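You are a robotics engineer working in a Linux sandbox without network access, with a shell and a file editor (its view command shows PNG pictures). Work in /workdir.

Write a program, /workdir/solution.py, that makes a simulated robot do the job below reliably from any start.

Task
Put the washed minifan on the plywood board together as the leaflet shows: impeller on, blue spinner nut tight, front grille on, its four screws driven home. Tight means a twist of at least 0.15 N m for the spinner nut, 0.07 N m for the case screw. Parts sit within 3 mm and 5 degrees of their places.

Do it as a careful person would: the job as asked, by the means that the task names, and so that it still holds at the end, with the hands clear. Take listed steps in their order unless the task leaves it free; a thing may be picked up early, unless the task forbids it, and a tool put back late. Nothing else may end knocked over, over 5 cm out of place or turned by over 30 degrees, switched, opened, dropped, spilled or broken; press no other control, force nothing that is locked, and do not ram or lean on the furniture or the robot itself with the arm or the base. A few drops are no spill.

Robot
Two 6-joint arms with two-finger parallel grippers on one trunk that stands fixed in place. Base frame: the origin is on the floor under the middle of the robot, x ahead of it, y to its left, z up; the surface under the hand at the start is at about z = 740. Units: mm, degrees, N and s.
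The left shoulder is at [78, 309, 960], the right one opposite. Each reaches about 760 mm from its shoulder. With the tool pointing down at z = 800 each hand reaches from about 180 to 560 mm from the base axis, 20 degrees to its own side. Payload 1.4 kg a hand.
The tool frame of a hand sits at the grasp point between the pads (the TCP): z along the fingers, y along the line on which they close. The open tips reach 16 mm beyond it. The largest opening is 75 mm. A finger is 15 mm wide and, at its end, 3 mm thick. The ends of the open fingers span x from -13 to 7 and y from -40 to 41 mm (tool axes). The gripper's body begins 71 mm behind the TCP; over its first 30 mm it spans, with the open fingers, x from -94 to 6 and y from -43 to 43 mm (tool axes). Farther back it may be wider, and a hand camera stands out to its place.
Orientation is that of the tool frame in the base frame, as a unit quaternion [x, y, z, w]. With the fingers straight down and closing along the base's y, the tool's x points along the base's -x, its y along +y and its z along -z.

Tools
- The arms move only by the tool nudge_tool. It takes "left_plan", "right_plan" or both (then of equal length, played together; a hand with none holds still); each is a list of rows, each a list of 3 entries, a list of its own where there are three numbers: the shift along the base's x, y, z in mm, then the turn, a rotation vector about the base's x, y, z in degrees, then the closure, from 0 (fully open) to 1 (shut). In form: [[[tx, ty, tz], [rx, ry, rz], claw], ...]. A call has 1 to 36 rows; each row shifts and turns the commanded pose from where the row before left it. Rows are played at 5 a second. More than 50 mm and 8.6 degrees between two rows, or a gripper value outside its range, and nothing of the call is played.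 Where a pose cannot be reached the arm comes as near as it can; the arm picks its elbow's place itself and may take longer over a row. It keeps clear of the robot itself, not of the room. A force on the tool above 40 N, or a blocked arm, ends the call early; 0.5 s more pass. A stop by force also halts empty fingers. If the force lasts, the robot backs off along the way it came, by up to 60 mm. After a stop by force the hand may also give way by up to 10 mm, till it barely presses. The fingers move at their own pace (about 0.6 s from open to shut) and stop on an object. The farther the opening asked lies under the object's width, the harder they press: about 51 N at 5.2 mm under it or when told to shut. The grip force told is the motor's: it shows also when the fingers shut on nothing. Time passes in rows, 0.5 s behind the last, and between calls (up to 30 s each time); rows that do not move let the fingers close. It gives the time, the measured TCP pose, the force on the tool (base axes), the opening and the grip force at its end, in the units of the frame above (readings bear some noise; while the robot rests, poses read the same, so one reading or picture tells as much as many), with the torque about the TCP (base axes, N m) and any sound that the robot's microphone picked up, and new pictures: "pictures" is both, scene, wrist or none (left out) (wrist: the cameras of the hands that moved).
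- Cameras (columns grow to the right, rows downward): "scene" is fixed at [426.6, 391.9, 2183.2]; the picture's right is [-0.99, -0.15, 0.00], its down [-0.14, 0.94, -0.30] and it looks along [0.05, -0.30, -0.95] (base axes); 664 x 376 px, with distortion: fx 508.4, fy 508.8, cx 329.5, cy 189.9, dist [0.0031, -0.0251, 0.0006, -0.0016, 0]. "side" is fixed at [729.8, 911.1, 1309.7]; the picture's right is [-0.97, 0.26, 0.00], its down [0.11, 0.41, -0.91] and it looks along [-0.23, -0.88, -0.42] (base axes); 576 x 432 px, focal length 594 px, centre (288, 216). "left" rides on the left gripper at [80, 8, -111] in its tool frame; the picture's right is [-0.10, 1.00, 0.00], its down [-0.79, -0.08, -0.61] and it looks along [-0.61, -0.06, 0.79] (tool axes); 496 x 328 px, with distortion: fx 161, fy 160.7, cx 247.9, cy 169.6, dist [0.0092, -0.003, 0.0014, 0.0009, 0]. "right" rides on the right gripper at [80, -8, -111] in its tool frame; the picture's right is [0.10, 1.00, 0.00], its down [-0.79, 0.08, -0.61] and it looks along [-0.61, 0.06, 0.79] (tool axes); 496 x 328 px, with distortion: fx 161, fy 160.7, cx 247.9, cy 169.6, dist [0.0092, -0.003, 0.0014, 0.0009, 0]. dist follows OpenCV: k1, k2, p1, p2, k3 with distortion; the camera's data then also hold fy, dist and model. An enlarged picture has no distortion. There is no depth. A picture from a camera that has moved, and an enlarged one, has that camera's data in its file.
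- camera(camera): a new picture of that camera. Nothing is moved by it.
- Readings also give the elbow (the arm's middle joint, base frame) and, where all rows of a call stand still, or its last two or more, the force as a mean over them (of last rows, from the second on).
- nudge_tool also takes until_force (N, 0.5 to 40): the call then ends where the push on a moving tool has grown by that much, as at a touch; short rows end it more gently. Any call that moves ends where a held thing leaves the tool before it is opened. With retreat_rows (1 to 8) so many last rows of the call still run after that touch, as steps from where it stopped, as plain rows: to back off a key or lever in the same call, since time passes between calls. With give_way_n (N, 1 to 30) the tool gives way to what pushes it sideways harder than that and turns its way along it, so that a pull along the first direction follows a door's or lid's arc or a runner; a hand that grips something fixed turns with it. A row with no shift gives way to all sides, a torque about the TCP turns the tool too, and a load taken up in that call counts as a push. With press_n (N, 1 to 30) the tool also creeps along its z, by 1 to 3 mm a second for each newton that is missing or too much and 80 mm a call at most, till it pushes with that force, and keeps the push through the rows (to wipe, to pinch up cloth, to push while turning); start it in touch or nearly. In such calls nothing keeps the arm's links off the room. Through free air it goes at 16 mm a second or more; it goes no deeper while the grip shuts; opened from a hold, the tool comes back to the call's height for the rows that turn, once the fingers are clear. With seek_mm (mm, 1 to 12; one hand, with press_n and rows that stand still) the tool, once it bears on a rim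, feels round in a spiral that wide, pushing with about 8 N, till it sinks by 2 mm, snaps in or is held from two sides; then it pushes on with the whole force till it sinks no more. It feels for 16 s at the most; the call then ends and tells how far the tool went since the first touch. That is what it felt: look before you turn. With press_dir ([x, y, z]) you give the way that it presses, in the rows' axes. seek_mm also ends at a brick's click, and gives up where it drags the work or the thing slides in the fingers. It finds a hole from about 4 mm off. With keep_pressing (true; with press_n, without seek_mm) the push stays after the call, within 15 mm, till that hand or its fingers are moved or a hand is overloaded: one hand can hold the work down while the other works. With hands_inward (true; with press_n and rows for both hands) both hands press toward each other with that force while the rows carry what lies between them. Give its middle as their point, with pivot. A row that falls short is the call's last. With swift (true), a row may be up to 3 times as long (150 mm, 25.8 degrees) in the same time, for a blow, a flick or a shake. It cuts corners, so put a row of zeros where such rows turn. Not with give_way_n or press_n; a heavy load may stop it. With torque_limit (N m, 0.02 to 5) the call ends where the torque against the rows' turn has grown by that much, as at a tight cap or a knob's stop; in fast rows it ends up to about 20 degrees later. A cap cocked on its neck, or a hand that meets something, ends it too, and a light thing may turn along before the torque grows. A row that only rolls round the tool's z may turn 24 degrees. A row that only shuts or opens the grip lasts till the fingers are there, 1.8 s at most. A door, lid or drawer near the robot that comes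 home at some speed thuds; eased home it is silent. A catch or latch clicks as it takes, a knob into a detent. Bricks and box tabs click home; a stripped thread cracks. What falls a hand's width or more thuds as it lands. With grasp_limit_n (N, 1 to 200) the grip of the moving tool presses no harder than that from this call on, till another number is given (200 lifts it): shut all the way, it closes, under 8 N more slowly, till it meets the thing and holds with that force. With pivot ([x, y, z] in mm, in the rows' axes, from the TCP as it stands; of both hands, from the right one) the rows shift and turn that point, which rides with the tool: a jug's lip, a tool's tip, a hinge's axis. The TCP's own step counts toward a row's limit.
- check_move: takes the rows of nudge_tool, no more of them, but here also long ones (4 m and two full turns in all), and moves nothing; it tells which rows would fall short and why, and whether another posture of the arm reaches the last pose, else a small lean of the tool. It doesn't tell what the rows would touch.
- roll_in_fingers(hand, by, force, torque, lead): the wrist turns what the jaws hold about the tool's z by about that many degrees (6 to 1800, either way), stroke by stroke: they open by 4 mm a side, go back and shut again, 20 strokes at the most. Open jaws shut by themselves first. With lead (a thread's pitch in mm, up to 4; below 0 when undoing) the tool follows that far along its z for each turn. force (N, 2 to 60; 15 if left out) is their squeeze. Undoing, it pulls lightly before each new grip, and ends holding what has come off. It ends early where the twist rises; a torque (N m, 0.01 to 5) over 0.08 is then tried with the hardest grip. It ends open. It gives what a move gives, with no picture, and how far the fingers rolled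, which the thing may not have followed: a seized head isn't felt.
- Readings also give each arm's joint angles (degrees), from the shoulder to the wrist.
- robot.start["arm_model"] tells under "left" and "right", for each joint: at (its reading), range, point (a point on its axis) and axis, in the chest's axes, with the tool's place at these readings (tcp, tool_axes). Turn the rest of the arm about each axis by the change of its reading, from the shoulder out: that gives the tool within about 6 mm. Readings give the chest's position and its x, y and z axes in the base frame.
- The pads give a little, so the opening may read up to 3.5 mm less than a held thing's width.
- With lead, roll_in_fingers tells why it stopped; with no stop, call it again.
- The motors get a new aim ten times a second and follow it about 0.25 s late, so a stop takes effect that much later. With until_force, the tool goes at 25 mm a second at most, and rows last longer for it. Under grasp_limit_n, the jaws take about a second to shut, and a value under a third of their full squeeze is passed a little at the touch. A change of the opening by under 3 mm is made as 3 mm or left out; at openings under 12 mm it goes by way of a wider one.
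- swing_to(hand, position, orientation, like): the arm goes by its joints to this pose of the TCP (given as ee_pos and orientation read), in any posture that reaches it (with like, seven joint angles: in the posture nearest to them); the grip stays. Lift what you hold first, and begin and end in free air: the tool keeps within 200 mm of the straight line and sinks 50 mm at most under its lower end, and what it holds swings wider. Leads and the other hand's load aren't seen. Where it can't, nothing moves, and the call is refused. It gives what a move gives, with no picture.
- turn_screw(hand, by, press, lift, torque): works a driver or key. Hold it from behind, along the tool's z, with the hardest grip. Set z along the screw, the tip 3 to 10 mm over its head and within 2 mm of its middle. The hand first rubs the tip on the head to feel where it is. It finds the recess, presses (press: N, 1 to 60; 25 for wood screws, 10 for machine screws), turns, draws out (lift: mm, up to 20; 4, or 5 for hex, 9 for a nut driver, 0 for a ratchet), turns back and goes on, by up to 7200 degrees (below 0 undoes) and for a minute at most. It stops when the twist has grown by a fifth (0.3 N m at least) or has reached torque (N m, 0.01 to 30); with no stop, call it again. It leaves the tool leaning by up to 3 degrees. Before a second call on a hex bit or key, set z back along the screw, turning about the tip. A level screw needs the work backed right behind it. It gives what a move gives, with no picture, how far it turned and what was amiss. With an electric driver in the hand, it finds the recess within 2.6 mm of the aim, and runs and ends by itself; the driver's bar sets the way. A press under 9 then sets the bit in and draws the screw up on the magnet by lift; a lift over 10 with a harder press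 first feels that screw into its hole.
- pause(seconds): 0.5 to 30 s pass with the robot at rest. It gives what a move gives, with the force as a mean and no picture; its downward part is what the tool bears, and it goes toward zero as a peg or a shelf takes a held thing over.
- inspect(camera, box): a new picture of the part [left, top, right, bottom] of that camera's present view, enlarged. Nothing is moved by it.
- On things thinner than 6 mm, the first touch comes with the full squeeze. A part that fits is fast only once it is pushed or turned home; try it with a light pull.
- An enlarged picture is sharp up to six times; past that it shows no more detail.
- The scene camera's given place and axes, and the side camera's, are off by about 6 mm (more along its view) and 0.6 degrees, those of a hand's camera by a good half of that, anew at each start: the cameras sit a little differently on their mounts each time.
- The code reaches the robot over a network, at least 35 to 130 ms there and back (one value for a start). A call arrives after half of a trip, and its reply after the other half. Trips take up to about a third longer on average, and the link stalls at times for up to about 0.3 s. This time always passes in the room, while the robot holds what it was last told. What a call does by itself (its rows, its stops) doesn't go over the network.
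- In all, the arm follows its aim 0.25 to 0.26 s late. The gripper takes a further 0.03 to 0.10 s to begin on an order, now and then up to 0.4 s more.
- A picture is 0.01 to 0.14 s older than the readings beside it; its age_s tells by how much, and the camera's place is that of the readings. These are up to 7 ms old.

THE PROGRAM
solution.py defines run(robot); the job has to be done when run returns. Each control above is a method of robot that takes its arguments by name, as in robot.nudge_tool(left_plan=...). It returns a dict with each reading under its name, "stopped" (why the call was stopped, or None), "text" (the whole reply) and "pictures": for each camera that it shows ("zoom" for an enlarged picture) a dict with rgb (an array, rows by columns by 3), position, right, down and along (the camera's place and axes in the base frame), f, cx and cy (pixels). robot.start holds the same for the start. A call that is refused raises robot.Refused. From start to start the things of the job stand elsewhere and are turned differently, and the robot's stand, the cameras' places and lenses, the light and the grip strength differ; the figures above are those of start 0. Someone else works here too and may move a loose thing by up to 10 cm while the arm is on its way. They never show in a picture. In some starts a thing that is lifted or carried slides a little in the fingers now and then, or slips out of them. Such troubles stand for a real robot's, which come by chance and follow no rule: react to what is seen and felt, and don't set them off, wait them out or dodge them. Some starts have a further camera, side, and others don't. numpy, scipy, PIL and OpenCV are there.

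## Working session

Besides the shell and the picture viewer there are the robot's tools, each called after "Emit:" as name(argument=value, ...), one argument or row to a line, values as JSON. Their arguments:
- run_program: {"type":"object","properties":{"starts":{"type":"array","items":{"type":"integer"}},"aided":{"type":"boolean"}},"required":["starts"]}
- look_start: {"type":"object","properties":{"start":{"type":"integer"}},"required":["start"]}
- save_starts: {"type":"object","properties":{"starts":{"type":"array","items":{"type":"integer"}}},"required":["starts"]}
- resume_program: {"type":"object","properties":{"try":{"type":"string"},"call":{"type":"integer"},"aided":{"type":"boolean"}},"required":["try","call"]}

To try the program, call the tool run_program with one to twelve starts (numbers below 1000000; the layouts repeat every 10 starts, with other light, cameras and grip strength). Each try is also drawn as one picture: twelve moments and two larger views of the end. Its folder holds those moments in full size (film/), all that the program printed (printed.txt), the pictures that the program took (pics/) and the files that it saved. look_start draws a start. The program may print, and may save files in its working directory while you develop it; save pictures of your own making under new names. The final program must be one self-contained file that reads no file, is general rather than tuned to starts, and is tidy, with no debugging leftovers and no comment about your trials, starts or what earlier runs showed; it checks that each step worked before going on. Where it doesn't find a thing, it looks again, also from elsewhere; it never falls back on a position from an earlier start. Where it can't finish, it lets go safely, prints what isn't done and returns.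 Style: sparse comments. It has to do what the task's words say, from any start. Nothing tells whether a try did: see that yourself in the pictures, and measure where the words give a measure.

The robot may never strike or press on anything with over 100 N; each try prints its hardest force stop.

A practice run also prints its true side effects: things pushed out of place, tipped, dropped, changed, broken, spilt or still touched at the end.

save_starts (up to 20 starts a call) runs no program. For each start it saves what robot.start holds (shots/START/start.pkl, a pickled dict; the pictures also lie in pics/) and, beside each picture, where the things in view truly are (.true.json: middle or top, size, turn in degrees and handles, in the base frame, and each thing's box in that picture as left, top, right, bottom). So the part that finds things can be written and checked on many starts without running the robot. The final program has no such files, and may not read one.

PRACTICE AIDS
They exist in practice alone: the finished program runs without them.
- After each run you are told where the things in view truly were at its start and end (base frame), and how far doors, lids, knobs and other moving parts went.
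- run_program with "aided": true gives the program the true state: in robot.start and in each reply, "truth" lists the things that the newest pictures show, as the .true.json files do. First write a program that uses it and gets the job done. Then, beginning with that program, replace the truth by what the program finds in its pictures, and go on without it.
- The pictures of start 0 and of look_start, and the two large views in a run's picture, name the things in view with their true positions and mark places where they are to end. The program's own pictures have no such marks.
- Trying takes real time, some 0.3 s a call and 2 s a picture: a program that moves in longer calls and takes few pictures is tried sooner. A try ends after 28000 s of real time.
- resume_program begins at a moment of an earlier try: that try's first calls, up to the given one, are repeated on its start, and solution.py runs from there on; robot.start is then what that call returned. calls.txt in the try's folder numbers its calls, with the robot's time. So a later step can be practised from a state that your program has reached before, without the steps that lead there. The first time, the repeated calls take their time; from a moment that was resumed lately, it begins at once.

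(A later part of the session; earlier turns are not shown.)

Emit:
run_program(
  starts=[0,1,2,3,4,5,6,7,8,9,10,13],
  aided=true,
)

```text
start 0: the program ran to its end; ended at 398 s after 335 calls; force stops 0; side effects: wf screw1 does not stay where it was left; picture: runs/034_start0/film.png
truly, at the start (base frame, mm): fan impeller middle [490.0, -245.0, 769.0], turned -139.0 degrees; front grille middle [790.0, 112.0, 773.0], turned -139.0 degrees; spinner nut middle [606.0, 134.0, 763.0], turned -139.0 degrees; case screw middle [386.0, -70.0, 773.0], turned -139.0 degrees; case screw middle [384.0, -138.0, 773.0], turned -139.0 degrees; case screw middle [352.0, -100.0, 773.0], turned -139.0 degrees; cross screwdriver middle [353.0, -263.0, 769.0], turned -49.0 degrees; motor cage middle [606.0, -58.0, 797.0], turned -139.0 degrees; fan board middle [600.0, -51.0, 780.0], turned -139.0 degrees; perfume box middle [140.0, -479.0, 758.0], turned -142.0 degrees; hair oil box middle [196.0, -543.0, 757.0], turned -137.0 degrees
truly, at the end (base frame, mm): fan impeller middle [503.0, -240.0, 769.0], turned -139.0 degrees; front grille middle [615.0, -47.0, 854.0], turned -140.0 degrees; spinner nut middle [625.0, 139.0, 763.0], turned -140.0 degrees; case screw middle [715.0, -60.0, 853.0], turned -151.0 degrees; case screw middle [624.0, 61.0, 846.0], turned -131.0 degrees; case screw middle [605.0, -153.0, 846.0], turned -150.0 degrees; case screw middle [509.0, -34.0, 848.0], turned -149.0 degrees; hair oil box middle [196.0, -543.0, 757.0], turned -137.0 degrees; serum box middle [251.0, -608.0, 755.0], turned -136.0 degrees; perfume box middle [140.0, -479.0, 758.0], turned -142.0 degrees; cross screwdriver middle [365.0, -256.0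, 769.0], turned -50.0 degrees; mascara box middle [307.0, -672.0, 751.0], turned -134.0 degrees; night cream box middle [105.0, -621.0, 760.0], turned -132.0 degrees; powder box middle [160.0, -686.0, 751.0], turned -145.0 degrees; soap box middle [49.0, -557.0, 754.0], turned -135.0 degrees; lipstick box middle [215.0, -750.0, 752.0], turned -143.0 degrees
Done: board in reach.
Done: impeller on.
Done: spinner nut tight.
Done: grille on.
Not done: screws in (the screw was not found).
Not done: screws driven home.
Done: left hand empty.
Done: left hand clear.
Done: right hand empty.
Done: screwdriver back.
Done: board back.
Done: right hand clear.

start 1: the program ran to its end; ended at 389 s after 314 calls; force stops 0; side effects: wf screw3 on the floor; picture: runs/034_start1/film.png
truly, at the start (base frame, mm): fan impeller middle [491.0, -222.0, 769.0], turned -138.0 degrees; front grille middle [784.0, 140.0, 773.0], turned -138.0 degrees; spinner nut middle [580.0, 155.0, 763.0], turned 47.0 degrees; case screw middle [417.0, -87.0, 773.0], turned -138.0 degrees; case screw middle [384.0, -49.0, 773.0], turned -138.0 degrees; case screw middle [384.0, -117.0, 773.0], turned -138.0 degrees; case screw middle [350.0, -79.0, 773.0], turned -138.0 degrees; cross screwdriver middle [355.0, -243.0, 769.0], turned -48.0 degrees; motor cage middle [603.0, -33.0, 797.0], turned -138.0 degrees; perfume box middle [146.0, -462.0, 758.0], turned -141.0 degrees; fan board middle [598.0, -26.0, 780.0], turned -138.0 degrees
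truly, at the end (base frame, mm): fan impeller middle [484.0, -227.0, 769.0], turned -142.0 degrees; front grille middle [603.0, -39.0, 854.0], turned -142.0 degrees; spinner nut middle [597.0, 144.0, 763.0], turned 43.0 degrees; case screw middle [615.0, 69.0, 846.0], turned -141.0 degrees; case screw middle [709.0, -51.0, 846.0], turned -170.0 degrees; case screw middle [608.0, 1314.0, 3.0], turned 156.0 degrees; case screw middle [589.0, -145.0, 846.0], turned -169.0 degrees; hair oil box middle [203.0, -526.0, 757.0], turned -136.0 degrees; serum box middle [260.0, -589.0, 755.0], turned -135.0 degrees; perfume box middle [146.0, -462.0, 758.0], turned -141.0 degrees; cross screwdriver middle [346.0, -239.0, 769.0], turned -52.0 degrees; mascara box middle [316.0, -653.0, 751.0], turned -133.0 degrees; night cream box middle [113.0, -605.0, 760.0], turned -131.0 degrees; powder box middle [170.0, -669.0, 751.0], turned -144.0 degrees; lipstick box middle [227.0, -732.0, 752.0], turned -142.0 degrees
Done: board in reach.
Done: impeller on.
Done: spinner nut tight.
Done: grille on.
Not done: screws in (the screw was not found).
Not done: screws driven home.
Done: left hand empty.
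Done: left hand clear.
Done: right hand empty.
Done: screwdriver back.
Done: board back.
Done: right hand clear.

start 2: the program ran to its end; ended at 926 s after 703 calls; force stops 0; side effects: none; picture: runs/034_start2/film.png
truly, at the start (base frame, mm): fan impeller middle [661.0, -109.0, 769.0], turned -76.0 degrees; front grille middle [480.0, 321.0, 773.0], turned -76.0 degrees; spinner nut middle [377.0, 149.0, 763.0], turned -9.0 degrees; case screw middle [458.0, -122.0, 773.0], turned -76.0 degrees; case screw middle [517.0, -154.0, 773.0], turned -76.0 degrees; case screw middle [469.0, -166.0, 773.0], turned -76.0 degrees; cross screwdriver middle [615.0, -238.0, 769.0], turned 14.0 degrees; motor cage middle [547.0, 80.0, 797.0], turned -76.0 degrees; fan board middle [539.0, 78.0, 780.0], turned -76.0 degrees
truly, at the end (base frame, mm): fan impeller middle [613.0, -159.0, 769.0], turned -76.0 degrees; front grille middle [499.0, 33.0, 854.0], turned -79.0 degrees; spinner nut middle [341.0, 110.0, 763.0], turned -12.0 degrees; case screw middle [411.0, 93.0, 845.0], turned 153.0 degrees; case screw middle [588.0, -28.0, 845.0], turned 136.0 degrees; case screw middle [439.0, -56.0, 842.0], turned -130.0 degrees; cross screwdriver middle [566.0, -285.0, 769.0], turned 10.0 degrees
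Done: board in reach.
Done: impeller on.
Done: spinner nut tight.
Done: grille on.
Done: screws in.
Done: screws driven home.
Done: left hand empty.
Done: left hand clear.
Done: right hand empty.
Done: screwdriver back.
Not done: board back (the board could not be taken by its peg).
Done: right hand clear.

start 3: the program ran to its end; ended at 580 s after 473 calls; force stops 0; side effects: none; picture: runs/034_start3/film.png
truly, at the start (base frame, mm): fan impeller middle [656.0, -106.0, 769.0], turned -95.0 degrees; front grille middle [625.0, 359.0, 773.0], turned -95.0 degrees; spinner nut middle [477.0, 247.0, 763.0], turned -95.0 degrees; case screw middle [510.0, -57.0, 773.0], turned -95.0 degrees; case screw middle [460.0, -52.0, 773.0], turned -95.0 degrees; case screw middle [506.0, -102.0, 773.0], turned -95.0 degrees; case screw middle [456.0, -97.0, 773.0], turned -95.0 degrees; perfume box middle [566.0, -517.0, 758.0], turned -98.0 degrees; cross screwdriver middle [570.0, -214.0, 769.0], turned -5.0 degrees
truly, at the end (base frame, mm): fan impeller middle [665.0, -93.0, 769.0], turned -92.0 degrees; front grille middle [600.0, 122.0, 854.0], turned -93.0 degrees; spinner nut middle [470.0, 253.0, 763.0], turned -93.0 degrees; case screw middle [684.0, 188.0, 850.0], turned -53.0 degrees; case screw middle [529.0, 203.0, 846.0], turned -66.0 degrees; case screw middle [671.0, 41.0, 846.0], turned -82.0 degrees; case screw middle [519.0, 51.0, 846.0], turned -76.0 degrees; perfume box middle [566.0, -517.0, 758.0], turned -98.0 degrees; soap box middle [555.0, -636.0, 754.0], turned -91.0 degrees; hair oil box middle [651.0, -525.0, 757.0], turned -93.0 degrees; cross screwdriver middle [581.0, -204.0, 769.0], turned -3.0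 degrees
Done: board in reach.
Done: impeller on.
Done: spinner nut tight.
Done: grille on.
Not done: screws in (the screw was not found).
Not done: screws driven home.
Done: left hand empty.
Done: left hand clear.
Done: right hand empty.
Done: screwdriver back.
Not done: board back (the board does not go back to its place).
Done: right hand clear.

start 4: the program ran to its end; ended at 904 s after 772 calls; force stops 1, the hardest at 40 N; side effects: none; picture: runs/034_start4/film.png
truly, at the start (base frame, mm): fan impeller middle [525.0, -180.0, 769.0], turned -135.0 degrees; front grille middle [796.0, 199.0, 773.0], turned -135.0 degrees; spinner nut middle [618.0, 223.0, 763.0], turned -77.0 degrees; case screw middle [443.0, -50.0, 773.0], turned -135.0 degrees; case screw middle [407.0, -14.0, 773.0], turned -135.0 degrees; case screw middle [411.0, -82.0, 773.0], turned -135.0 degrees; case screw middle [376.0, -46.0, 773.0], turned -135.0 degrees; cross screwdriver middle [390.0, -209.0, 769.0], turned -45.0 degrees; perfume box middle [195.0, -441.0, 758.0], turned -138.0 degrees; motor cage middle [626.0, 16.0, 797.0], turned -135.0 degrees; hair oil box middle [255.0, -501.0, 757.0], turned -133.0 degrees
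truly, at the end (base frame, mm): fan impeller middle [520.0, -176.0, 769.0], turned -138.0 degrees; front grille middle [624.0, 20.0, 854.0], turned -137.0 degrees; spinner nut middle [634.0, 222.0, 763.0], turned -80.0 degrees; case screw middle [628.0, 128.0, 846.0], turned 77.0 degrees; case screw middle [516.0, 25.0, 845.0], turned 8.0 degrees; case screw middle [619.0, -87.0, 845.0], turned 43.0 degrees; hair oil box middle [255.0, -501.0, 757.0], turned -133.0 degrees; serum box middle [316.0, -561.0, 755.0], turned -132.0 degrees; perfume box middle [195.0, -441.0, 758.0], turned -138.0 degrees; mascara box middle [376.0, -620.0, 751.0], turned -130.0 degrees; night cream box middle [171.0, -586.0, 760.0], turned -128.0 degrees; powder box middle [231.0, -646.0, 751.0], turned -141.0 degrees; soap box middle [110.0, -526.0, 754.0], turned -131.0 degrees; cross screwdriver middle [387.0, -204.0, 769.0], turned -48.0 degrees; lipstick box middle [291.0, -706.0, 752.0], turned -139.0 degrees
Done: board in reach.
Done: impeller on.
Done: spinner nut tight.
Done: grille on.
Done: screws in.
Done: screws driven home.
Done: left hand empty.
Done: left hand clear.
Done: right hand empty.
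Done: screwdriver back.
Done: board back.
Done: right hand clear.

start 5: the program ran to its end; ended at 101 s after 66 calls; force stops 0; side effects: none; picture: runs/034_start5/film.png
truly, at the start (base frame, mm): fan impeller middle [497.0, -250.0, 769.0], turned -139.0 degrees; front grille middle [771.0, 86.0, 773.0], turned -140.0 degrees; spinner nut middle [611.0, 130.0, 763.0], turned -139.0 degrees; case screw middle [392.0, -76.0, 773.0], turned -139.0 degrees; case screw middle [391.0, -143.0, 773.0], turned -139.0 degrees; case screw middle [358.0, -105.0, 773.0], turned -139.0 degrees; cross screwdriver middle [361.0, -268.0, 769.0], turned -49.0 degrees; motor cage middle [612.0, -62.0, 797.0], turned -139.0 degrees; perfume box middle [149.0, -485.0, 758.0], turned -142.0 degrees; fan board middle [607.0, -56.0, 780.0], turned -139.0 degrees
truly, at the end (base frame, mm): fan impeller middle [494.0, -247.0, 769.0], turned -139.0 degrees; front grille middle [771.0, 86.0, 773.0], turned -140.0 degrees; spinner nut middle [611.0, 131.0, 763.0], turned -140.0 degrees; case screw middle [423.0, -111.0, 773.0], turned -140.0 degrees; case screw middle [391.0, -72.0, 773.0], turned -140.0 degrees; case screw middle [389.0, -140.0, 773.0], turned -140.0 degrees; case screw middle [357.0, -102.0, 773.0], turned -140.0 degrees; hair oil box middle [204.0, -549.0, 757.0], turned -137.0 degrees; serum box middle [260.0, -613.0, 755.0], turned -136.0 degrees; cross screwdriver middle [358.0, -265.0, 769.0], turned -50.0 degrees; mascara box middle [316.0, -678.0, 751.0], turned -134.0 degrees; night cream box middle [114.0, -628.0, 760.0], turned -132.0 degrees; powder box middle [169.0, -692.0, 751.0], turned -145.0 degrees; lipstick box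 middle [225.0, -756.0, 752.0], turned -143.0 degrees
Done: board in reach.
Done: impeller on.
Done: spinner nut tight.
Not done: grille on (the grille lies out of reach).
Not done: screws in.
Not done: screws driven home.
Done: left hand empty.
Done: left hand clear.
Done: right hand empty.
Done: screwdriver back.
Done: board back.
Done: right hand clear.

start 6: the program ran to its end; ended at 413 s after 359 calls; force stops 0; side effects: none; picture: runs/034_start6/film.png
truly, at the start (base frame, mm): fan impeller middle [627.0, -197.0, 769.0], turned -105.0 degrees; front grille middle [671.0, 267.0, 773.0], turned -105.0 degrees; spinner nut middle [507.0, 181.0, 763.0], turned -105.0 degrees; cross screwdriver middle [525.0, -289.0, 769.0], turned -15.0 degrees; motor cage middle [616.0, 23.0, 797.0], turned -105.0 degrees
truly, at the end (base frame, mm): fan impeller middle [636.0, -190.0, 769.0], turned -103.0 degrees; front grille middle [613.0, 33.0, 854.0], turned -104.0 degrees; spinner nut middle [511.0, 187.0, 763.0], turned -104.0 degrees; case screw middle [705.0, 87.0, 846.0], turned -90.0 degrees; case screw middle [558.0, 125.0, 846.0], turned -72.0 degrees; case screw middle [668.0, -60.0, 846.0], turned -96.0 degrees; case screw middle [520.0, -23.0, 846.0], turned -88.0 degrees; perfume box middle [472.0, -587.0, 758.0], turned -108.0 degrees; cross screwdriver middle [533.0, -284.0, 769.0], turned -14.0 degrees; soap box middle [442.0, -703.0, 754.0], turned -101.0 degrees; hair oil box middle [554.0, -609.0, 757.0], turned -103.0 degrees; night cream box middle [524.0, -725.0, 760.0], turned -98.0 degrees; serum box middle [637.0, -631.0, 755.0], turned -102.0 degrees
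Done: board in reach.
Done: impeller on.
Done: spinner nut tight.
Done: grille on.
Done: screws in.
Not done: screws driven home (the screwdriver lies out of reach).
Done: left hand empty.
Done: left hand clear.
Done: right hand empty.
Done: screwdriver back.
Done: board back.
Done: right hand clear.

start 7: the program ran to its end; ended at 394 s after 352 calls; force stops 0; side effects: wf screw4 on the floor; picture: runs/034_start7/film.png
truly, at the start (base frame, mm): fan impeller middle [614.0, -230.0, 769.0], turned -101.0 degrees; front grille middle [630.0, 236.0, 773.0], turned -101.0 degrees; spinner nut middle [465.0, 151.0, 763.0], turned -26.0 degrees; case screw middle [474.0, -167.0, 773.0], turned -101.0 degrees; case screw middle [425.0, -157.0, 773.0], turned -101.0 degrees; case screw middle [465.0, -211.0, 773.0], turned -101.0 degrees; case screw middle [416.0, -201.0, 773.0], turned -101.0 degrees; cross screwdriver middle [518.0, -328.0, 769.0], turned -11.0 degrees; motor cage middle [590.0, -11.0, 797.0], turned -101.0 degrees; fan board middle [581.0, -10.0, 780.0], turned -101.0 degrees
truly, at the end (base frame, mm): fan impeller middle [617.0, -220.0, 769.0], turned -100.0 degrees; front grille middle [582.0, -1.0, 854.0], turned -117.0 degrees; spinner nut middle [463.0, 159.0, 763.0], turned -26.0 degrees; case screw middle [522.0, 91.0, 845.0], turned -77.0 degrees; case screw middle [666.0, -86.0, 757.0], turned -107.0 degrees; case screw middle [277.0, -262.0, 3.0], turned -83.0 degrees; cross screwdriver middle [519.0, -320.0, 769.0], turned -10.0 degrees; perfume box middle [484.0, -630.0, 758.0], turned -104.0 degrees; hair oil box middle [567.0, -646.0, 757.0], turned -99.0 degrees; soap box middle [460.0, -747.0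, 754.0], turned -97.0 degrees
Done: board in reach.
Done: impeller on.
Done: spinner nut tight.
Done: grille on.
Not done: screws in (the screw was not found).
Not done: screws driven home.
Done: left hand empty.
Done: left hand clear.
Done: right hand empty.
Done: screwdriver back.
Done: board back.
Done: right hand clear.

start 8: the program ran to its end; ended at 955 s after 758 calls; force stops 0; side effects: none; picture: runs/034_start8/film.png
truly, at the start (base frame, mm): fan impeller middle [494.0, -202.0, 769.0], turned -137.0 degrees; front grille middle [806.0, 162.0, 773.0], turned -61.0 degrees; spinner nut middle [596.0, 181.0, 763.0], turned -137.0 degrees; case screw middle [418.0, -68.0, 773.0], turned -137.0 degrees; case screw middle [384.0, -32.0, 773.0], turned -137.0 degrees; case screw middle [385.0, -99.0, 773.0], turned -137.0 degrees; case screw middle [351.0, -62.0, 773.0], turned -137.0 degrees; cross screwdriver middle [359.0, -225.0, 769.0], turned -47.0 degrees; motor cage middle [603.0, -11.0, 797.0], turned -137.0 degrees; fan board middle [598.0, -4.0, 780.0], turned -137.0 degrees; perfume box middle [155.0, -449.0, 758.0], turned -140.0 degrees
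truly, at the end (base frame, mm): fan impeller middle [495.0, -202.0, 770.0], turned -142.0 degrees; front grille middle [614.0, -17.0, 854.0], turned -52.0 degrees; spinner nut middle [633.0, 169.0, 763.0], turned -143.0 degrees; case screw middle [627.0, 90.0, 845.0], turned 59.0 degrees; case screw middle [506.0, -3.0, 846.0], turned 64.0 degrees; case screw middle [599.0, -123.0, 845.0], turned 34.0 degrees; hair oil box middle [212.0, -511.0, 757.0], turned -135.0 degrees; serum box middle [270.0, -573.0, 755.0], turned -134.0 degrees; perfume box middle [155.0, -449.0, 758.0], turned -140.0 degrees; mascara box middle [328.0, -636.0, 751.0], turned -132.0 degrees; night cream box middle [124.0, -593.0, 760.0], turned -130.0 degrees; cross screwdriver middle [449.0, -212.0, 776.0], turned 67.0 degrees; powder box middle [182.0, -655.0, 751.0], turned -143.0 degrees; lipstick box middle [240.0, -717.0, 752.0], turned -141.0 degrees
Done: board in reach.
Done: impeller on.
Done: spinner nut tight.
Done: grille on.
Done: screws in.
Done: screws driven home.
Done: left hand empty.
Done: left hand clear.
Done: right hand empty.
Not done: screwdriver back (the screwdriver lies out of reach).
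Done: board back.
Done: right hand clear.

start 9: the program ran to its end; ended at 1050 s after 781 calls; force stops 0; side effects: none; picture: runs/034_start9/film.png
truly, at the start (base frame, mm): fan impeller middle [668.0, -205.0, 769.0], turned -99.0 degrees; front grille middle [664.0, 261.0, 773.0], turned -99.0 degrees; spinner nut middle [510.0, 159.0, 763.0], turned -99.0 degrees; case screw middle [525.0, -147.0, 773.0], turned -99.0 degrees; case screw middle [475.0, -139.0, 773.0], turned -99.0 degrees; case screw middle [518.0, -192.0, 773.0], turned -99.0 degrees; case screw middle [468.0, -184.0, 773.0], turned -99.0 degrees; perfume box middle [554.0, -609.0, 758.0], turned -102.0 degrees; cross screwdriver middle [576.0, -307.0, 769.0], turned -9.0 degrees
truly, at the end (base frame, mm): fan impeller middle [698.0, -179.0, 769.0], turned -114.0 degrees; front grille middle [640.0, 28.0, 854.0], turned -99.0 degrees; spinner nut middle [521.0, 169.0, 763.0], turned -99.0 degrees; case screw middle [727.0, 91.0, 845.0], turned 136.0 degrees; case screw middle [576.0, 114.0, 846.0], turned 145.0 degrees; case screw middle [703.0, -59.0, 842.0], turned -146.0 degrees; case screw middle [553.0, -36.0, 846.0], turned 122.0 degrees; perfume box middle [554.0, -609.0, 758.0], turned -102.0 degrees; cross screwdriver middle [595.0, -295.0, 769.0], turned -10.0 degrees; soap box middle [535.0, -728.0, 754.0], turned -95.0 degrees; hair oil box middle [638.0, -622.0, 757.0], turned -97.0 degrees
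Done: board in reach.
Done: impeller on.
Done: spinner nut tight.
Done: grille on.
Done: screws in.
Done: screws driven home.
Done: left hand empty.
Done: left hand clear.
Done: right hand empty.
Done: screwdriver back.
Done: board back.
Done: right hand clear.

start 10: the program ran to its end; ended at 387 s after 314 calls; force stops 0; side effects: none; picture: runs/034_start10/film.png
truly, at the start (base frame, mm): fan impeller middle [490.0, -245.0, 769.0], turned -139.0 degrees; front grille middle [790.0, 112.0, 773.0], turned -139.0 degrees; spinner nut middle [606.0, 134.0, 763.0], turned -139.0 degrees; case screw middle [418.0, -108.0, 773.0], turned -139.0 degrees; case screw middle [386.0, -70.0, 773.0], turned -139.0 degrees; cross screwdriver middle [353.0, -263.0, 769.0], turned -49.0 degrees; motor cage middle [606.0, -58.0, 797.0], turned -139.0 degrees; fan board middle [600.0, -51.0, 780.0], turned -139.0 degrees; perfume box middle [140.0, -479.0, 758.0], turned -142.0 degrees
truly, at the end (base frame, mm): fan impeller middle [513.0, -247.0, 769.0], turned -126.0 degrees; front grille middle [612.0, -46.0, 854.0], turned -138.0 degrees; spinner nut middle [618.0, 140.0, 763.0], turned -139.0 degrees; case screw middle [440.0, -88.0, 757.0], turned -7.0 degrees; case screw middle [719.0, -53.0, 846.0], turned -175.0 degrees; case screw middle [449.0, -212.0, 757.0], turned 102.0 degrees; case screw middle [618.0, 61.0, 846.0], turned -121.0 degrees; hair oil box middle [196.0, -543.0, 757.0], turned -137.0 degrees; serum box middle [251.0, -608.0, 755.0], turned -136.0 degrees; perfume box middle [140.0, -479.0, 758.0], turned -142.0 degrees; cross screwdriver middle [368.0, -263.0, 769.0], turned -48.0 degrees; mascara box middle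 [307.0, -672.0, 751.0], turned -134.0 degrees; night cream box middle [105.0, -621.0, 760.0], turned -132.0 degrees; powder box middle [160.0, -686.0, 751.0], turned -145.0 degrees; lipstick box middle [215.0, -750.0, 752.0], turned -143.0 degrees
Done: board in reach.
Done: impeller on.
Done: spinner nut tight.
Done: grille on.
Not done: screws in (the screw was not found).
Not done: screws driven home.
Done: left hand empty.
Done: left hand clear.
Done: right hand empty.
Done: screwdriver back.
Done: board back.
Done: right hand clear.

start 13: the program ran to its end; ended at 443 s after 357 calls; force stops 0; side effects: none; picture: runs/034_start13/film.png
truly, at the start (base frame, mm): fan impeller middle [656.0, -107.0, 769.0], turned -95.0 degrees; front grille middle [625.0, 358.0, 773.0], turned -95.0 degrees; spinner nut middle [477.0, 247.0, 763.0], turned -95.0 degrees; case screw middle [510.0, -57.0, 773.0], turned -95.0 degrees; case screw middle [460.0, -53.0, 773.0], turned -95.0 degrees; case screw middle [506.0, -102.0, 773.0], turned -95.0 degrees; case screw middle [456.0, -97.0, 773.0], turned -95.0 degrees; perfume box middle [566.0, -517.0, 758.0], turned -98.0 degrees; soap box middle [555.0, -636.0, 754.0], turned -91.0 degrees; cross screwdriver middle [570.0, -214.0, 769.0], turned -5.0 degrees
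truly, at the end (base frame, mm): fan impeller middle [670.0, -92.0, 769.0], turned -92.0 degrees; front grille middle [604.0, 123.0, 854.0], turned -93.0 degrees; spinner nut middle [473.0, 252.0, 763.0], turned -93.0 degrees; case screw middle [550.0, -24.0, 757.0], turned -120.0 degrees; case screw middle [549.0, 11.0, 757.0], turned -51.0 degrees; case screw middle [676.0, 43.0, 846.0], turned -85.0 degrees; case screw middle [684.0, 195.0, 846.0], turned -73.0 degrees; perfume box middle [566.0, -517.0, 758.0], turned -98.0 degrees; soap box middle [555.0, -636.0, 754.0], turned -91.0 degrees; hair oil box middle [651.0, -525.0, 757.0], turned -93.0 degrees; cross screwdriver middle [588.0, -203.0, 769.0], turned -3.0 degrees
Done: board in reach.
Done: impeller on.
Done: spinner nut tight.
Done: grille on.
Not done: screws in (a fallen screw could not be picked up).
Not done: screws driven home.
Done: left hand empty.
Done: left hand clear.
Done: right hand empty.
Done: screwdriver back.
Done: board back.
Done: right hand clear.
```

```bash
cd /workdir; cat dev/w.py dev/lg.py; python3 dev/w.py 034_start0 put_grille return_driver | cut -c1-260 | head -90
```

```text
import sys,re
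# w.py RUN from to [names]  -> watch lines
f=f'/workdir/runs/{sys.argv[1]}/log.txt'; a,b=sys.argv[2:4]; names=sys.argv[4].split(',') if len(sys.argv)>4 else None; on=a=='-'; n=0
for l in open(f):
    m=re.match(r'#(\d+)',l)
    if m: n=int(m[1])
    w=l.split()
    if on and (l.startswith('>>') and (not names or w[1] in names) or m and 'stopped' in l and 'torque' not in l or names and re.sub(r'f\d+_','f_',w[0]) in names):
        l=re.sub(r'(\d\.\d)\d+',r'\1',l) if not l.startswith('  ') else l
        print(n,re.sub(r'\.0\b','',re.sub(r'\[ +','[',re.sub(r' +',' ',l.rstrip())))[:330].replace('>> ',''))
    if l.startswith('>> '+a): on=True
    if l.startswith('>> '+b): break
import sys,re
f=sys.argv[1]; f=f if f.endswith('.txt') else f'/workdir/runs/{f}/log.txt'
a=int(sys.argv[2]) if len(sys.argv)>2 else 0; b=int(sys.argv[3]) if len(sys.argv)>3 else 10**9
skip=sys.argv[4].split(',') if len(sys.argv)>4 else []
n=a if a==0 else -1
for l in open(f):
    m=re.match(r'#(\d+) (\S+)',l)
    if m: n=int(m[1])
    if a<=n<=b and not (m and (m[2] in skip or '#' in skip) and 'stopped' not in l and 'reach' not in l and 'sound' not in l):
        l=re.sub(r'\[ +','[',re.sub(r' +',' ',l.rstrip())); l=re.sub(r'(\d\.\d)\d+',r'\1',l) if m else l
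        print(l[:260])
104 take t156 screw True 7.6 [12.4 0 25.5]
110 find_tip left (array([0.3, 0.8, -0.4]), array([0, -1.2, 11]), array([-0, 0, 1. ])) arm [-0.8 -1. 10] TRUE [(array([0.8, -8.6, 16. ]), -146, 2)]
110 find_tip right (array([-0.8, 0.2, -0.4]), array([1.6, -2, 12.1]), array([-0, 0, 1. ])) arm [-0.8 -1. 10] TRUE [(array([0.8, -8.6, 16. ]), -146, 2)]
110 correct 1.3 [-0.1 -1.4 11.1 ] [12.5 0.2 24.1] [-0.5 -0. -0.8]
114 find_tip left (array([0.3, 0.8, -0.4]), array([0.5, -0.4, 10.6]), array([-0, 0, 1. ])) arm [0.3 -0.1 11.6] TRUE [(array([0.8, -7.2, 16. ]), -147, 2)]
114 find_tip right (array([-0.8, 0.2, -0.4]), array([2.9, -0.9, 13.5]), array([-0, 0, 1. ])) arm [0.3 -0.1 11.6] TRUE [(array([0.8, -7.2, 16. ]), -147, 2)]
114 correct 0.3 [0.2 -0.3 11.4] [12.6 0.5 24.3] [-0.5 -0. -0.8]
114 hover t171 [0.2 -0.3 11.4]
119 find_tip left None arm [-0.3 0.5 14.7] TRUE [(array([0, -6.5, 19. ]), -147, 1)]
123 find_tip left (array([0.3, 0.8, -0.4]), array([-0.1, 0.4, 15.6 ]), array([-0, 0, 1. ])) arm [-0.3 0.5 14.7] TRUE [(array([0, -6.5, 19. ]), -147, 1)]
123 find_tip right (array([-0.8, 0.2, -0.4]), array([0.9, 0.4, 15.3]), array([-0, 0, 1. ])) arm [-0.3 0.5 14.7] TRUE [(array([0, -6.5, 19. ]), -147, 1)]
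123 correct 0.5 [0 0.7 15.1] [12.6 0.1 23.8] [-0.5 -0. -0.8]
127 find_tip left (array([0.3, 0.8, -0.4]), array([0.2 , 0.5, 9.7]), array([-0, 0, 1. ])) arm [0.4 1 12.8] TRUE [(array([0.7, -5.8, 17. ]), -147, 1)]
127 find_tip right (array([-0.8, 0.2, -0.4]), array([2.7, 0.2, 13.8]), array([-0, 0, 1. ])) arm [0.4 1 12.8] TRUE [(array([0.7, -5.8, 17. ]), -147, 1)]
127 correct 1.7 [-0.2 0.7 11.1] [13.1 0.7 25.4] [-0.5 -0. -0.8]
131 find_tip left (array([0.3, 0.8, -0.4]), array([0.6, -0, 10]), array([-0., 0., 1.])) arm [0 0.8 12.9] TRUE [(array([1.5 , -6.5, 17. ]), -147, 1)]
131 find_tip right (array([-0.8, 0.2, -0.4]), array([2.1, 0.5, 15.2]), array([-0, 0, 1. ])) arm [0 0.8 12.9] TRUE [(array([1.5 , -6.5, 17. ]), -147, 1)]
131 correct 0.9 [-0.1 0.3 12.1] [13.6 1.1 26] [-0.5 -0. -0.8]
131 hover t181 [-0.1 0.3 12.1]
135 set_in t184 True [-76.1 76.1] [-0.5 -0.2 -0.3] [-4.1 -1.1 3.3] [(array([0.7, -5.8, 7. ]), -147, 1)]
140 stand_screw t192 True [([612, -82, 848], -145, 18)]
149 take t202 screw True 7.9 [9.5 0.1 26.8]
155 find_tip left (array([0.2, 0.7, -0.6]), array([2.2, -1.1, 10.3]), array([-0, 0. , 1. ])) arm [1.1 -0.8 11.3 ] TRUE [(array([1.9, -7.8, 16. ]), -141, 1)]
155 find_tip right (array([-0.8, 0, -0.5]), array([3.6, -1.2, 13.3 ]), array([-0, 0, 1. ])) arm [1.1 -0.8 11.3 ] TRUE [(array([1.9, -7.8, 16. ]), -141, 1)]
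155 correct 0.8 [1.7 -1.4 11.4 ] [10.1 0.6 26.4] [-0.4 -0 -0.8]
159 find_tip left (array([0.2, 0.7, -0.6]), array([1.2, 0.2, 12.2]), array([-0, 0. , 1. ])) arm [0.7 0.5 12.9] TRUE [(array([0.4, -6.4, 18. ]), -141, 1)]
159 find_tip right (array([-0.8, 0, -0.5]), array([2.6, 0.7, 14.8]), array([-0, 0, 1. ])) arm [0.7 0.5 12.9] TRUE [(array([0.4, -6.4, 18. ]), -141, 1)]
159 correct 0.2 [0.8 0.3 12.9] [10.1 0.7 26.3] [-0.4 -0 -0.8]
163 find_tip left (array([0.2, 0.7, -0.6]), array([0, 0.2, 12.5]), array([-0, 0. , 1. ])) arm [-0.3 0.5 13.2] TRUE [(array([-0.2, -5.8, 18. ]), -141, 1)]
163 find_tip right (array([-0.8, 0, -0.5]), array([1.6, 0.7, 15.1]), array([-0, 0, 1. ])) arm [-0.3 0.5 13.2] TRUE [(array([-0.2, -5.8, 18. ]), -141, 1)]
163 correct 0 [-0.2 0.4 13.2 ] [10.2 0.8 26.3] [-0.4 -0 -0.8]
163 hover t218 [-0.2 0.4 13.2 ]
167 set_in t221 True [-76.1 -76.1] [0.5 -0.8 -0.4 ] [0.4 1.1 5.2] [(array([-0.1, -8.6, 5. ]), -142, 0)]
172 stand_screw t228 True [([510, 31, 846], -142, 0)]
181 take t238 screw True 7.6 [3.9 0.1 27.9 ]
187 find_tip left (array([0.4, 0.6, -0.5]), array([-2.2, -3.3, 13.2]), array([-0, 0, 1. ])) arm [-0.7 -3.4 15.7] TRUE [(array([-0.4, -12.6, 20. ]), -152, 2)]
187 find_tip right (array([-0.5, 0.2, -0.7]), array([-0.4, -3.7, 17]), array([0. , 0, 1. ])) arm [-0.7 -3.4 15.7] TRUE [(array([-0.4, -12.6, 20. ]), -152, 2)]
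187 correct 2.6 [-2.5 -3.1 13.8] [2.6 0.6 30] [-0.1 -0 -0.9]
191 find_tip left None arm [-1.4 -0.3 14.2] TRUE [(array([0.8, -9.7, 21. ]), -152, 1)]
195 find_tip left (array([0.5, 0.7, -0.4]), array([-0, -1.5, 13]), array([0, -0. , 1. ])) arm [-1.4 -0.3 14.2] TRUE [(array([0.8, -9.7, 20. ]), -152, 1)]
195 find_tip right (array([-0.5, 0.2, -0.7]), array([-1.1 , -0.2, 15]), array([0, -0, 1. ])) arm [-1.4 -0.3 14.2] TRUE [(array([0.8, -9.7, 20. ]), -152, 1)]
195 correct 0.9 [-0.8 -0.9 13.9] [3.5 0.9 30.2] [-0.1 -0 -0.9]
199 find_tip left (array([0.5, 0.7, -0.4]), array([1.8, -2.1 , 12.4]), array([-0, 0, 1. ])) arm [0.8 -1.6 11] TRUE [(array([2.2, -9.6, 18. ]), -152, 1)]
199 find_tip right None arm [0.8 -1.6 11] TRUE [(array([2.2, -9.6, 18. ]), -152, 1)]
199 correct 1.6 [1.8 -1.9 12.2] [4.3 0.7 28.8] [-0.1 -0 -0.9]
203 find_tip left (array([0.5, 0.7, -0.4]), array([-0.9 , 1.4, 16.8]), array([0, -0, 1. ])) arm [-0.9 1.3 14.7] TRUE [(array([-0.6, -6.9, 21. ]), -152, 1)]
203 find_tip right (array([-0.5, 0.2, -0.7]), array([-1.2, 1.9, 16]), array([0., 0., 1.])) arm [-0.9 1.3 14.7] TRUE [(array([-0.6, -6.9, 21. ]), -152, 1)]
203 correct 1.8 [-0.8 1.6 16.5] [3.9 0.3 27] [-0.1 -0 -0.9]
207 find_tip left (array([0.5, 0.7, -0.4]), array([0.9, 0.5, 11.9]), array([-0, 0. , 1. ])) arm [0.6 1.1 13.2] TRUE [(array([1.4, -7.5, 17. ]), -152, 1)]
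207 find_tip right (array([-0.5, 0.2, -0.7]), array([1.9, 0.5, 14.7]), array([-0, -0. , 1. ])) arm [0.6 1.1 13.2] TRUE [(array([1.4, -7.5, 17. ]), -152, 1)]
207 correct 0.8 [0.6 0.9 12.4] [4.2 0.6 27.8] [-0.1 -0 -0.9]
207 hover t260 [0.6 0.9 12.4]
211 set_in t263 True [76.1 76.1] [0.4 -0 -0.2] [2.2 0.7 5.9] [(array([0.1 , -9, 5. ]), -151, 0)]
216 stand_screw t272 True [([500, -184, 846], -150, 0)]
225 take t281 screw True 7.9 [4.1 0.1 28.1 ]
231 find_tip left (array([0.4, 0.6, -0.6]), array([0.3, 3, 12.3]), array([-0, 0. , 1. ])) arm [1.6 3 13] TRUE [(array([1.7, -6, 18. ]), -143, 2)]
231 find_tip right (array([-0.6, 0, -0.7]), array([1.9, 2.7, 13.6]), array([0, -0, 1. ])) arm [1.6 3 13] TRUE [(array([1.7, -6, 18. ]), -143, 2)]
231 correct 1.4 [0.6 3 12.2 ] [3.2 0.3 29.1] [-0.1 -0 -0.9]
235 find_tip left (array([0.4, 0.6, -0.6]), array([0.8, 1.8, 16.3]), array([-0, 0, 1. ])) arm [0.4 1.3 13.7] TRUE [(array([1.8, -8.9, 20. ]), -143, 2)]
235 find_tip right None arm [0.4 1.3 13.7] TRUE [(array([1.8, -8.9, 20. ]), -143, 2)]
235 correct 2.3 [0.8 1.8 15.9] [3.2 -0.1 26.8] [-0.1 -0 -0.9]
239 find_tip left (array([0.4, 0.6, -0.6]), array([-0.5, -0.4, 11.1]), array([-0, 0, 1. ])) arm [-0 0 13] TRUE [(array([1.1, -9.6, 17. ]), -143, 2)]
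239 find_tip right (array([-0.6, 0, -0.7]), array([1.7 , -0.8, 12.9 ]), array([-0, 0. , 1. ])) arm [-0 0 13] TRUE [(array([1.1, -9.6, 17. ]), -143, 2)]
239 correct 2.1 [-0.1 -0.3 10.9] [3.5 0.3 28.9] [-0.1 -0 -0.9]
239 hover t295 [-0.1 -0.3 10.9]
243 set_in t298 True [76.1 -76.1] [-0.5 0.7 0.3] [0.7 0.9 8.6] [(array([0.5 , -10.3, 7. ]), -143, 2)]
248 stand_screw t306 True [([399, -71, 847], -148, 14)]
265 find_heads t316 [(array([4.5, -2.2, 19.7 ]), [([610, -84, 850], -149, 7)]), (array([0.8, -1. , 14.7]), [([501, -185, 846], -150, 0)]), (None, [([399, -71, 847], -148, 14)]), (array([1.8, -1.1, 15.3]), [([510, 30, 846], -130, 0)])]
273 take t321 screw False 15.8 None
276 take t323 screw False 15.8 None
297 search FAILED the screw was not found
297 put_screws FAILED the screw was not found
299 return_driver t345 call 299
```

```bash
cd /workdir; for n in 0 1 2 3 4 6 7 8 9 10 13; do echo "== $n"; python3 dev/w.py 034_start$n put_grille put_screws hover,set_in,stand_screw | sed 's/array//g' | cut -c1-150 | awk '{ if ($2=="hover") {h=h" "$4" "$5" "$6} else if ($2=="set_in") {s=$0} else {print s" | hov"h" | "$5,$6,$7,$8,$9; h=""} }'; done
```

```text
== 0
135 set_in t184 True [-76.1 76.1] [-0.5 -0.2 -0.3] [-4.1 -1.1 3.3] [(([0.7, -5.8, 7. ]), -147, 1)] | hov [0.2 -0.3 11.4] [-0.1 0.3 12.1] | [([612, -82, 848], -145, 18)]
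167 set_in t221 True [-76.1 -76.1] [0.5 -0.8 -0.4 ] [0.4 1.1 5.2] [(([-0.1, -8.6, 5. ]), -142, 0)] | hov [-0.2 0.4 13.2 | [([510, 31, 846], -142, 0)]
211 set_in t263 True [76.1 76.1] [0.4 -0 -0.2] [2.2 0.7 5.9] [(([0.1 , -9, 5. ]), -151, 0)] | hov [0.6 0.9 12.4] | [([500, -184, 846], -150, 0)]
243 set_in t298 True [76.1 -76.1] [-0.5 0.7 0.3] [0.7 0.9 8.6] [(([0.5 , -10.3, 7. ]), -143, 2)] | hov [-0.1 -0.3 10.9] | [([399, -71, 847], -148, 14)]
== 1
102 set_in t158 True [-76.1 76.1] [-0 -1.8 -1.1 ] [0.7 0.8 2.1] [(([0.6, -8.8, 5. ]), -168, 0)] | hov [-0.4 -0.3 12.2] | [([608, -38, 846], -169, 0)]
132 set_in t195 True [-76.1 -76.1] [-0 -1.4 -0.9] [-3.5 -1.6 1.4] [(([-1, -8, 5. ]), -140, 0)] | hov [0.1 0.2 12.5] | [([512, 78, 846], -140, 0)]
173 set_in t238 True [76.1 76.1] [-0.6 -0.5 -0.6 ] [3.6 1.3 4.8] [(([-1.1 , -8.4, 5. ]), -171, 0)] | hov [0 -0.3 14.5] | [([491, -136, 846], -159, 0)]
221 set_in t283 True [76.1 -76.1] [0.1 -0.3 0.3 ] [0.1 0. 2.4] [(([0, -7.3, 8. ]), -140, 4)] | hov [-0.8 0.6 10.1] | []    
== 2
114 set_in t162 True [-76.1 76.1] [-0.6 0.6 -0] [1.6 1.4 5.5] [(([-0.3, -9.3, 5. ]), -62, 0)] | hov [0.1 0.6 14.8] | [([540, 85, 846], -64, 0)]
142 set_in t197 True [76.1 76.1] [0 -0 -0.1] [0.1 0.1 6.4] [(([-0.5, -8, 5. ]), -65, 0)] | hov [-0.4 0.5 15.4] | [([564, -65, 846], -65, 0)]
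182 set_in t236 True [-76.1 -76.1] [1.1 -0.4 -1.8] [-2.6 -1.9 -0.5] [(([-0.6, -7.8, 5. ]), -51, 0)] | hov [-0.3 -0.3 9.3] | [([390, 59, 846], -53, 0)]
219 set_in t273 True [76.1 -76.1] [0 -0.4 -0. ] [0.8 1.2 6.3] [(([0.2 , -9.4, 6. ]), -61, 1)] | hov [0 0.2 16.6] | [([415, -90, 846], -60, 0)]
== 3
227 set_in t310 True [-76.1 76.1] [-0.4 -0.2 0.8] [-4.3 -1.4 2.8] [(([0.6, -6.6, 7. ]), -72, 1)] | hov [-0.7 -1.2 12.7] [-0.5 -0.1 10] | [([585, 26, 850], -53, 80)]
269 set_in t353 True [76.1 76.1] [-0.3 -0.5 0] [0.6 0.5 2.2] [(([-0.4, -8.4, 5. ]), -79, 0)] | hov [1.8 -0 10.9] | [([572, -123, 846], -80, 0)]
306 set_in t391 True [-76.1 -76.1] [0 0.1 -1.2] [-1.3 -1.1 -0.1] [(([0, -8.6, 6. ]), -64, 2)] | hov [0.1 0 9.9] | [([425, 33, 846], -64, 0)]
351 set_in t432 True [76.1 -76.1] [0.4 0.6 -3.5] [2.5 1. -0.9] [(([0.8, -8.2, 7. ]), -73, 2)] | hov [-1 1.9 9.5 | [([420, -118, 846], -75, 0)]
== 4
113 set_in t150 True [-76.1 76.1] [2 -1 -1] [0.3 0.4 5.3] [(([-0, -8.1, 5. ]), -165, 0)] | hov [1.7 0.7 10.4] | [([588, 0, 846], -165, 0)]
138 set_in t181 True [-76.1 -76.1] [-0.2 -0.7 -1.9] [0.5 0.7 -0.7] [(([0.4, -7.9, 5. ]), -136, 0)] | hov [0.2 -0.3 9.4 | [([482, 109, 846], -136, 0)]
185 set_in t222 True [76.1 76.1] [-1. -0.2 -0.6 ] [0.2 0.9 1.7] [(([-0.1, -9. , 5. ]), -166, 0)] | hov [-0.3 0.8 15.1] | [([479, -105, 846], -166, 0)]
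316 set_in t306 True [76.1 -76.1] [0.6 0.1 2.8] [-1.3 -0.5 7.1] [(([-0.3, -8.1, 10. ]), -136, 8)] | hov [1.3 -0.2 16.2 [8 -0.2 18.5] [2.2 -3.4 12.8] [-0.6 0.9 14.2] | [([372, 5, 846], 177, 0)]
== 6
107 set_in t160 True [-76.1 76.1] [-1.1 0.5 0.3] [-0.6 -0.3 0.7] [(([0, -8.4, 5. ]), -91, 0)] | hov [-0.4 0.3 10.8] [-0 -0.3 14.6] | [([585, 1, 846], -91, 0)]
156 set_in t211 True [76.1 76.1] [-0.7 1. -2] [2.9 1.5 4.7] [(([-1, -7.7, 5. ]), -97, 0)] | hov [0.3 0.1 11.9] [-0.3 0.6 13.2] | [([545, -145, 846], -97, 0)]
239 set_in t283 True [-76.1 -76.1] [0 -0.4 0.9] [0.4 0. 7. ] [(([-1.1, -6.7, 7. ]), -73, 1)] | hov [-0.1 0.1 16.5] [-0 0.6 14] [-0.5 -0.3 15.6] [0.4 -0 10.8] | [([439, 41, 846], -74, 0)]
283 set_in t325 True [76.1 -76.1] [0.4 0.1 0.3] [2.7 1.8 7.2] [(([-0.7 , -8.2, 5. ]), -89, 0)] | hov [0.4 -1 14] | [([399, -106, 846], -89, 0)]
== 7
146 set_in t173 True [-76.1 76.1] [-1.7 1.8 1.2] [-3. -1.1 1.9] [(([0.9, -6.2 , 7. ]), -86, 0)] | hov [-0.6 -0.1 12.6] [0.4 0.2 13.5] [-0.4 -0.4 14.1] | [([593, -14, 848], -86, 0)]
182 set_in t212 True [76.1 76.1] [-0.4 -0.1 0.8] [2.3 0.8 7.2] [(([2.1 , -6.3, 7. ]), -93, 2)] | hov [-0.4 -0.3 13.2] | [([581, -159, 757], -109, 80)]
230 set_in t260 True [-76.1 -76.1] [0.1 -0.2 1.1] [2.2 1.4 8.3] [(([-1.3, -6.8, 7. ]), -80, 0)] | hov [0.4 0.1 16.4] [0 -0.5 12.8 | [([442, 20, 845], -59, 29)]
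263 set_in t296 True [76.1 -76.1] [0.6 -1.1 0.9] [-2.3 -0.8 8.6] [(([-1.1, -7.1, 7. ]), -84, 2)] | hov [-0.3 -0.4 13.3] [0 -0.4 12.2] | []    
== 8
172 set_in t210 True [-76.1 76.1] [-0.2 -0 0.1] [0.1 -0.3 4.5] [(([-0.7, -9. , 5. ]), -164, 0)] | hov [0 0.7 13.9] | [([595, -20, 846], -166, 0)]
206 set_in t250 True [-76.1 -76.1] [0. -0.3 -0.8] [-0.2 0.3 3.5] [(([0.5, -9.3 , 5. ]), -140, 0)] | hov [0 -0.2 13.7] | [([496, 96, 846], -140, 0)]
237 set_in t285 True [76.1 76.1] [-0.8 0.2 -0.7] [-2. -0.5 -0.3] [(([-0.5, -6.3, 9. ]), -169, 6)] | hov [0.2 -0.1 9] | [([479, -118, 846], -161, 0)]
276 set_in t323 True [76.1 -76.1] [0.3 -0.6 -0.4] [-0.9 -0.5 2.4] [(([0.8, -8, 7. ]), -141, 1)] | hov [-1 -1.8 10.9] | [([380, -2, 846], -151, 0)]
== 9
109 set_in t155 True [-76.1 76.1] [-0.4 -0.4 0] [1.4 0. 4.3] [(([-0.6, -9.4, 5. ]), -78, 0)] | hov [-0.5 -0.3 12.2] | [([605, -22, 846], -78, 0)]
140 set_in t192 True [76.1 76.1] [0 -0 -0] [3.1 1.2 4. ] [(([-0.7, -7.9, 5. ]), -89, 0)] | hov [-0.2 -0.2 15.5] | [([579, -171, 846], -91, 0)]
187 set_in t236 True [-76.1 -76.1] [0 -0.1 -0.1 ] [-2.2 -3.2 0.4] [(([0.7, -9.2, 6. ]), -78, 1)] | hov [-0.1 0.5 15.1] | [([456, 3, 846], -78, 0)]
230 set_in t275 True [76.1 -76.1] [-0.4 0.3 -1.2] [0.3 -0.3 -0.1] [(([1.6, -7.6, 7. ]), -82, 3)] | hov [0.3 0.1 8.8] | [([430, -146, 846], -106, 0)]
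== 10
89 set_in t139 False [-76.1 76.1] [241.2 -150.4 0] [-0.1 -0.5 0.2] [] | hov | []    
123 set_in t172 True [-76.1 76.1] [-0.2 -0.8 0.5] [1.2 0.9 5.2] [(([0.6, -7.4 , 5. ]), -173, 0)] | hov [0.1 -0.2 15.1] | [([603, -78, 846], -173, 0)]
144 set_in t197 False [-76.1 -76.1] [207.1 11.9 37] [0.4 0.2 0.7] [] | hov | []    
173 set_in t225 True [-76.1 -76.1] [-0.6 -0.3 0.4] [0.9 1.9 1.1] [(([0.4, -5.1, 7. ]), -170, 2)] | hov [0.4 -0.2 8.6] | [([498, 32, 846], -119, 0)]
== 13
88 set_in t145 False [-76.1 76.1] [243.4 -141.2 -0.3] [0.4 -0.6 0.7] [] | hov | []    
107 set_in t163 False [-76.1 76.1] [257.6 -102.4 -6.4 ] [-0.2 0.3 0.5] [] | hov | []    
126 set_in t183 False [-76.1 76.1] [198.3 -131.8 45.4] [0.9 -0.1 -0.4] [] | hov | []    
159 set_in t218 True [-76.1 76.1] [-0.6 0.8 0.1] [1.3 -0.3 3.2] [(([0.4, -7.9, 5. ]), -72, 0)] | hov [0.6 0.3 13.4] | [([571, 39, 846], -73, 0)]
231 set_in t292 True [76.1 76.1] [-1.2 0.5 -0.7] [0.8 -0.1 1.4] [(([-0.6, -7.6, 5. ]), -86, 0)] | hov [-0.3 0.8 14.7] | [([561, -112, 846], -86, 0)]
231 set_in t292 True [76.1 76.1] [-1.2 0.5 -0.7] [0.8 -0.1 1.4] [(([-0.6, -7.6, 5. ]), -86, 0)] | hov | r at [141.6 -35.4 50.6]
263 set_in t327 False [-76.1 -76.1] [213.8 22.7 36.7 ] [0.4 -0.4 -0.5] [] | hov | []    
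```

```bash
cd /workdir; for n in 0 1 2 3 4 6 7 8 9 10 13; do echo -n "$n: "; python3 dev/w.py 034_start$n put_nut put_screws on_cage,find_heads | sed 's/array//g' | cut -c1-330; done; ls runs/034_start7 | grep shank | tr '\n' ' '
```

```text
0: 1: 2: 3: 4: 6: 7: 8: 9: 10: 13: f034_shank.pkl f035_shank.pkl f037_shank.pkl f038_shank.pkl f040_shank.pkl f042_shank.pkl f043_shank.pkl f045_shank.pkl f046_shank.pkl f048_shank.pkl f049_shank.pkl f051_shank.pkl f052_shank.pkl f054_shank.pkl f055_shank.pkl f057_shank.pkl f058_shank.pkl f060_shank.pkl f061_shank.pkl f063_shank.pkl f064_shank.pkl f066_shank.pkl f067_shank.pkl f069_shank.pkl f070_shank.pkl f072_shank.pkl f073_shank.pkl f078_shank.pkl f079_shank.pkl f081_shank.pkl f082_shank.pkl f084_shank.pkl f085_shank.pkl f087_shank.pkl f088_shank.pkl f093_shank.pkl f095_shank.pkl f097_shank.pkl f098_shank.pkl f100_shank.pkl f102_shank.pkl f104_shank.pkl f105_shank.pkl f107_shank.pkl f108_shank.pkl f113_shank.pkl f114_shank.pkl f116_shank.pkl f117_shank.pkl f119_shank.pkl f120_shank.pkl 
```

```bash
cd /workdir; for n in 0 1 2 3 4 6 7 8 9 10 13; do echo -n "$n: "; python3 dev/w.py 034_start$n - put_screws on_cage | sed 's/array//g' | cut -c1-330; done; cat dev/pv.py; cd runs/034_start7; python3 ../../dev/pv.py 4 0.75 f034_shank.pkl f035_shank.pkl f037_shank.pkl f038_shank.pkl f078_shank.pkl f079_shank.pkl f087_shank.pkl f088_shank.pkl f107_shank.pkl f108_shank.pkl f119_shank.pkl f120_shank.pkl
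```

```text
0: 91 on_cage t136 True [-1. 1.1 1.9 0 -0 0] [('front gri', [([506, -77, 854], -137, 0)]), ('motor cag', [([512, -83, 797], -137, 0)])]
1: 74 on_cage t118 True [-0.3 0.3 1.9 0 -0 -0.2] [('front gri', [([502, -29, 854], -141, 0)]), ('motor cag', [([507, -35, 797], -141, 0)])]
2: 70 on_cage t114 True [0.9 -0.3 2.5 0 -0 -0.2] [('front gri', [([477, -3, 854], -81, 0)]), ('motor cag', [([485, -1, 797], -81, 0)])]
3: 182 on_cage t261 True [-1.5 1.5 2.7 -0 -0 0.3] [('front gri', [([500, -45, 854], -92, 0)]), ('motor cag', [([507, -45, 797], -92, 0)])]
4: 70 on_cage t106 True [-1.2 0.8 2.4 0.2 -0 -0. ] [('front gri', [([481, 2, 854], -136, 0)]), ('motor cag', [([487, -4, 797], -136, 0)])]
6: 68 on_cage t113 True [-0.6 1.2 2.5 -0 -0 0.1] [('front gri', [([493, -53, 854], -105, 0)]), ('motor cag', [([501, -55, 797], -105, 0)])]
7: 69 on_cage t108 True [1.2 2.3 2.3 -0.1 0.1 -0.2] [('front gri', [([500, -73, 854], -118, 0)]), ('motor cag', [([506, -74, 797], -102, 0)])]
8: 92 on_cage t142 True [0.3 0.5 2.1 0 -0.1 -0.2] [('front gri', [([488, -12, 854], -50, 0)]), ('motor cag', [([493, -18, 797], -140, 0)])]
9: 77 on_cage t115 True [-0.6 1.4 2.6 -0 0.1 -0] [('front gri', [([519, -85, 854], -100, 0)]), ('motor cag', [([527, -86, 797], -100, 0)])]
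10: 70 on_cage t113 True [-0.4 1.3 2.4 0 -0 -0.1 ] [('front gri', [([496, -76, 854], -136, 0)]), ('motor cag', [([502, -81, 797], -136, 0)])]
13: 71 on_cage t119 True [-0.2 0.8 2.5 -0.1 0.1 0.4] [('front gri', [([491, -33, 854], -93, 0)]), ('motor cag', [([499, -33, 797], -93, 0)])]
263 #263 travel t326.8 r at [141.6 -35.4 50.6] err [0. 0. 0.] [-0. -0. 0.] F [0.4 -0.4 -0.5] M [-0, 0, 0] gap 0 46 stopped in row 7 (right hand): the held thing left the tool; the commanded pose is now the measured one stopped in row 7 (right hand): the held thing left the tool; the commanded pose is now the measured one
exec(open('/workdir/dev/vz.py').read())
cols,s=int(sys.argv[1]),float(sys.argv[2]); mont([picture(f,s,dots=not os.environ.get('RAW')) for f in sys.argv[3:]],cols,'/workdir/v/a.png')
```

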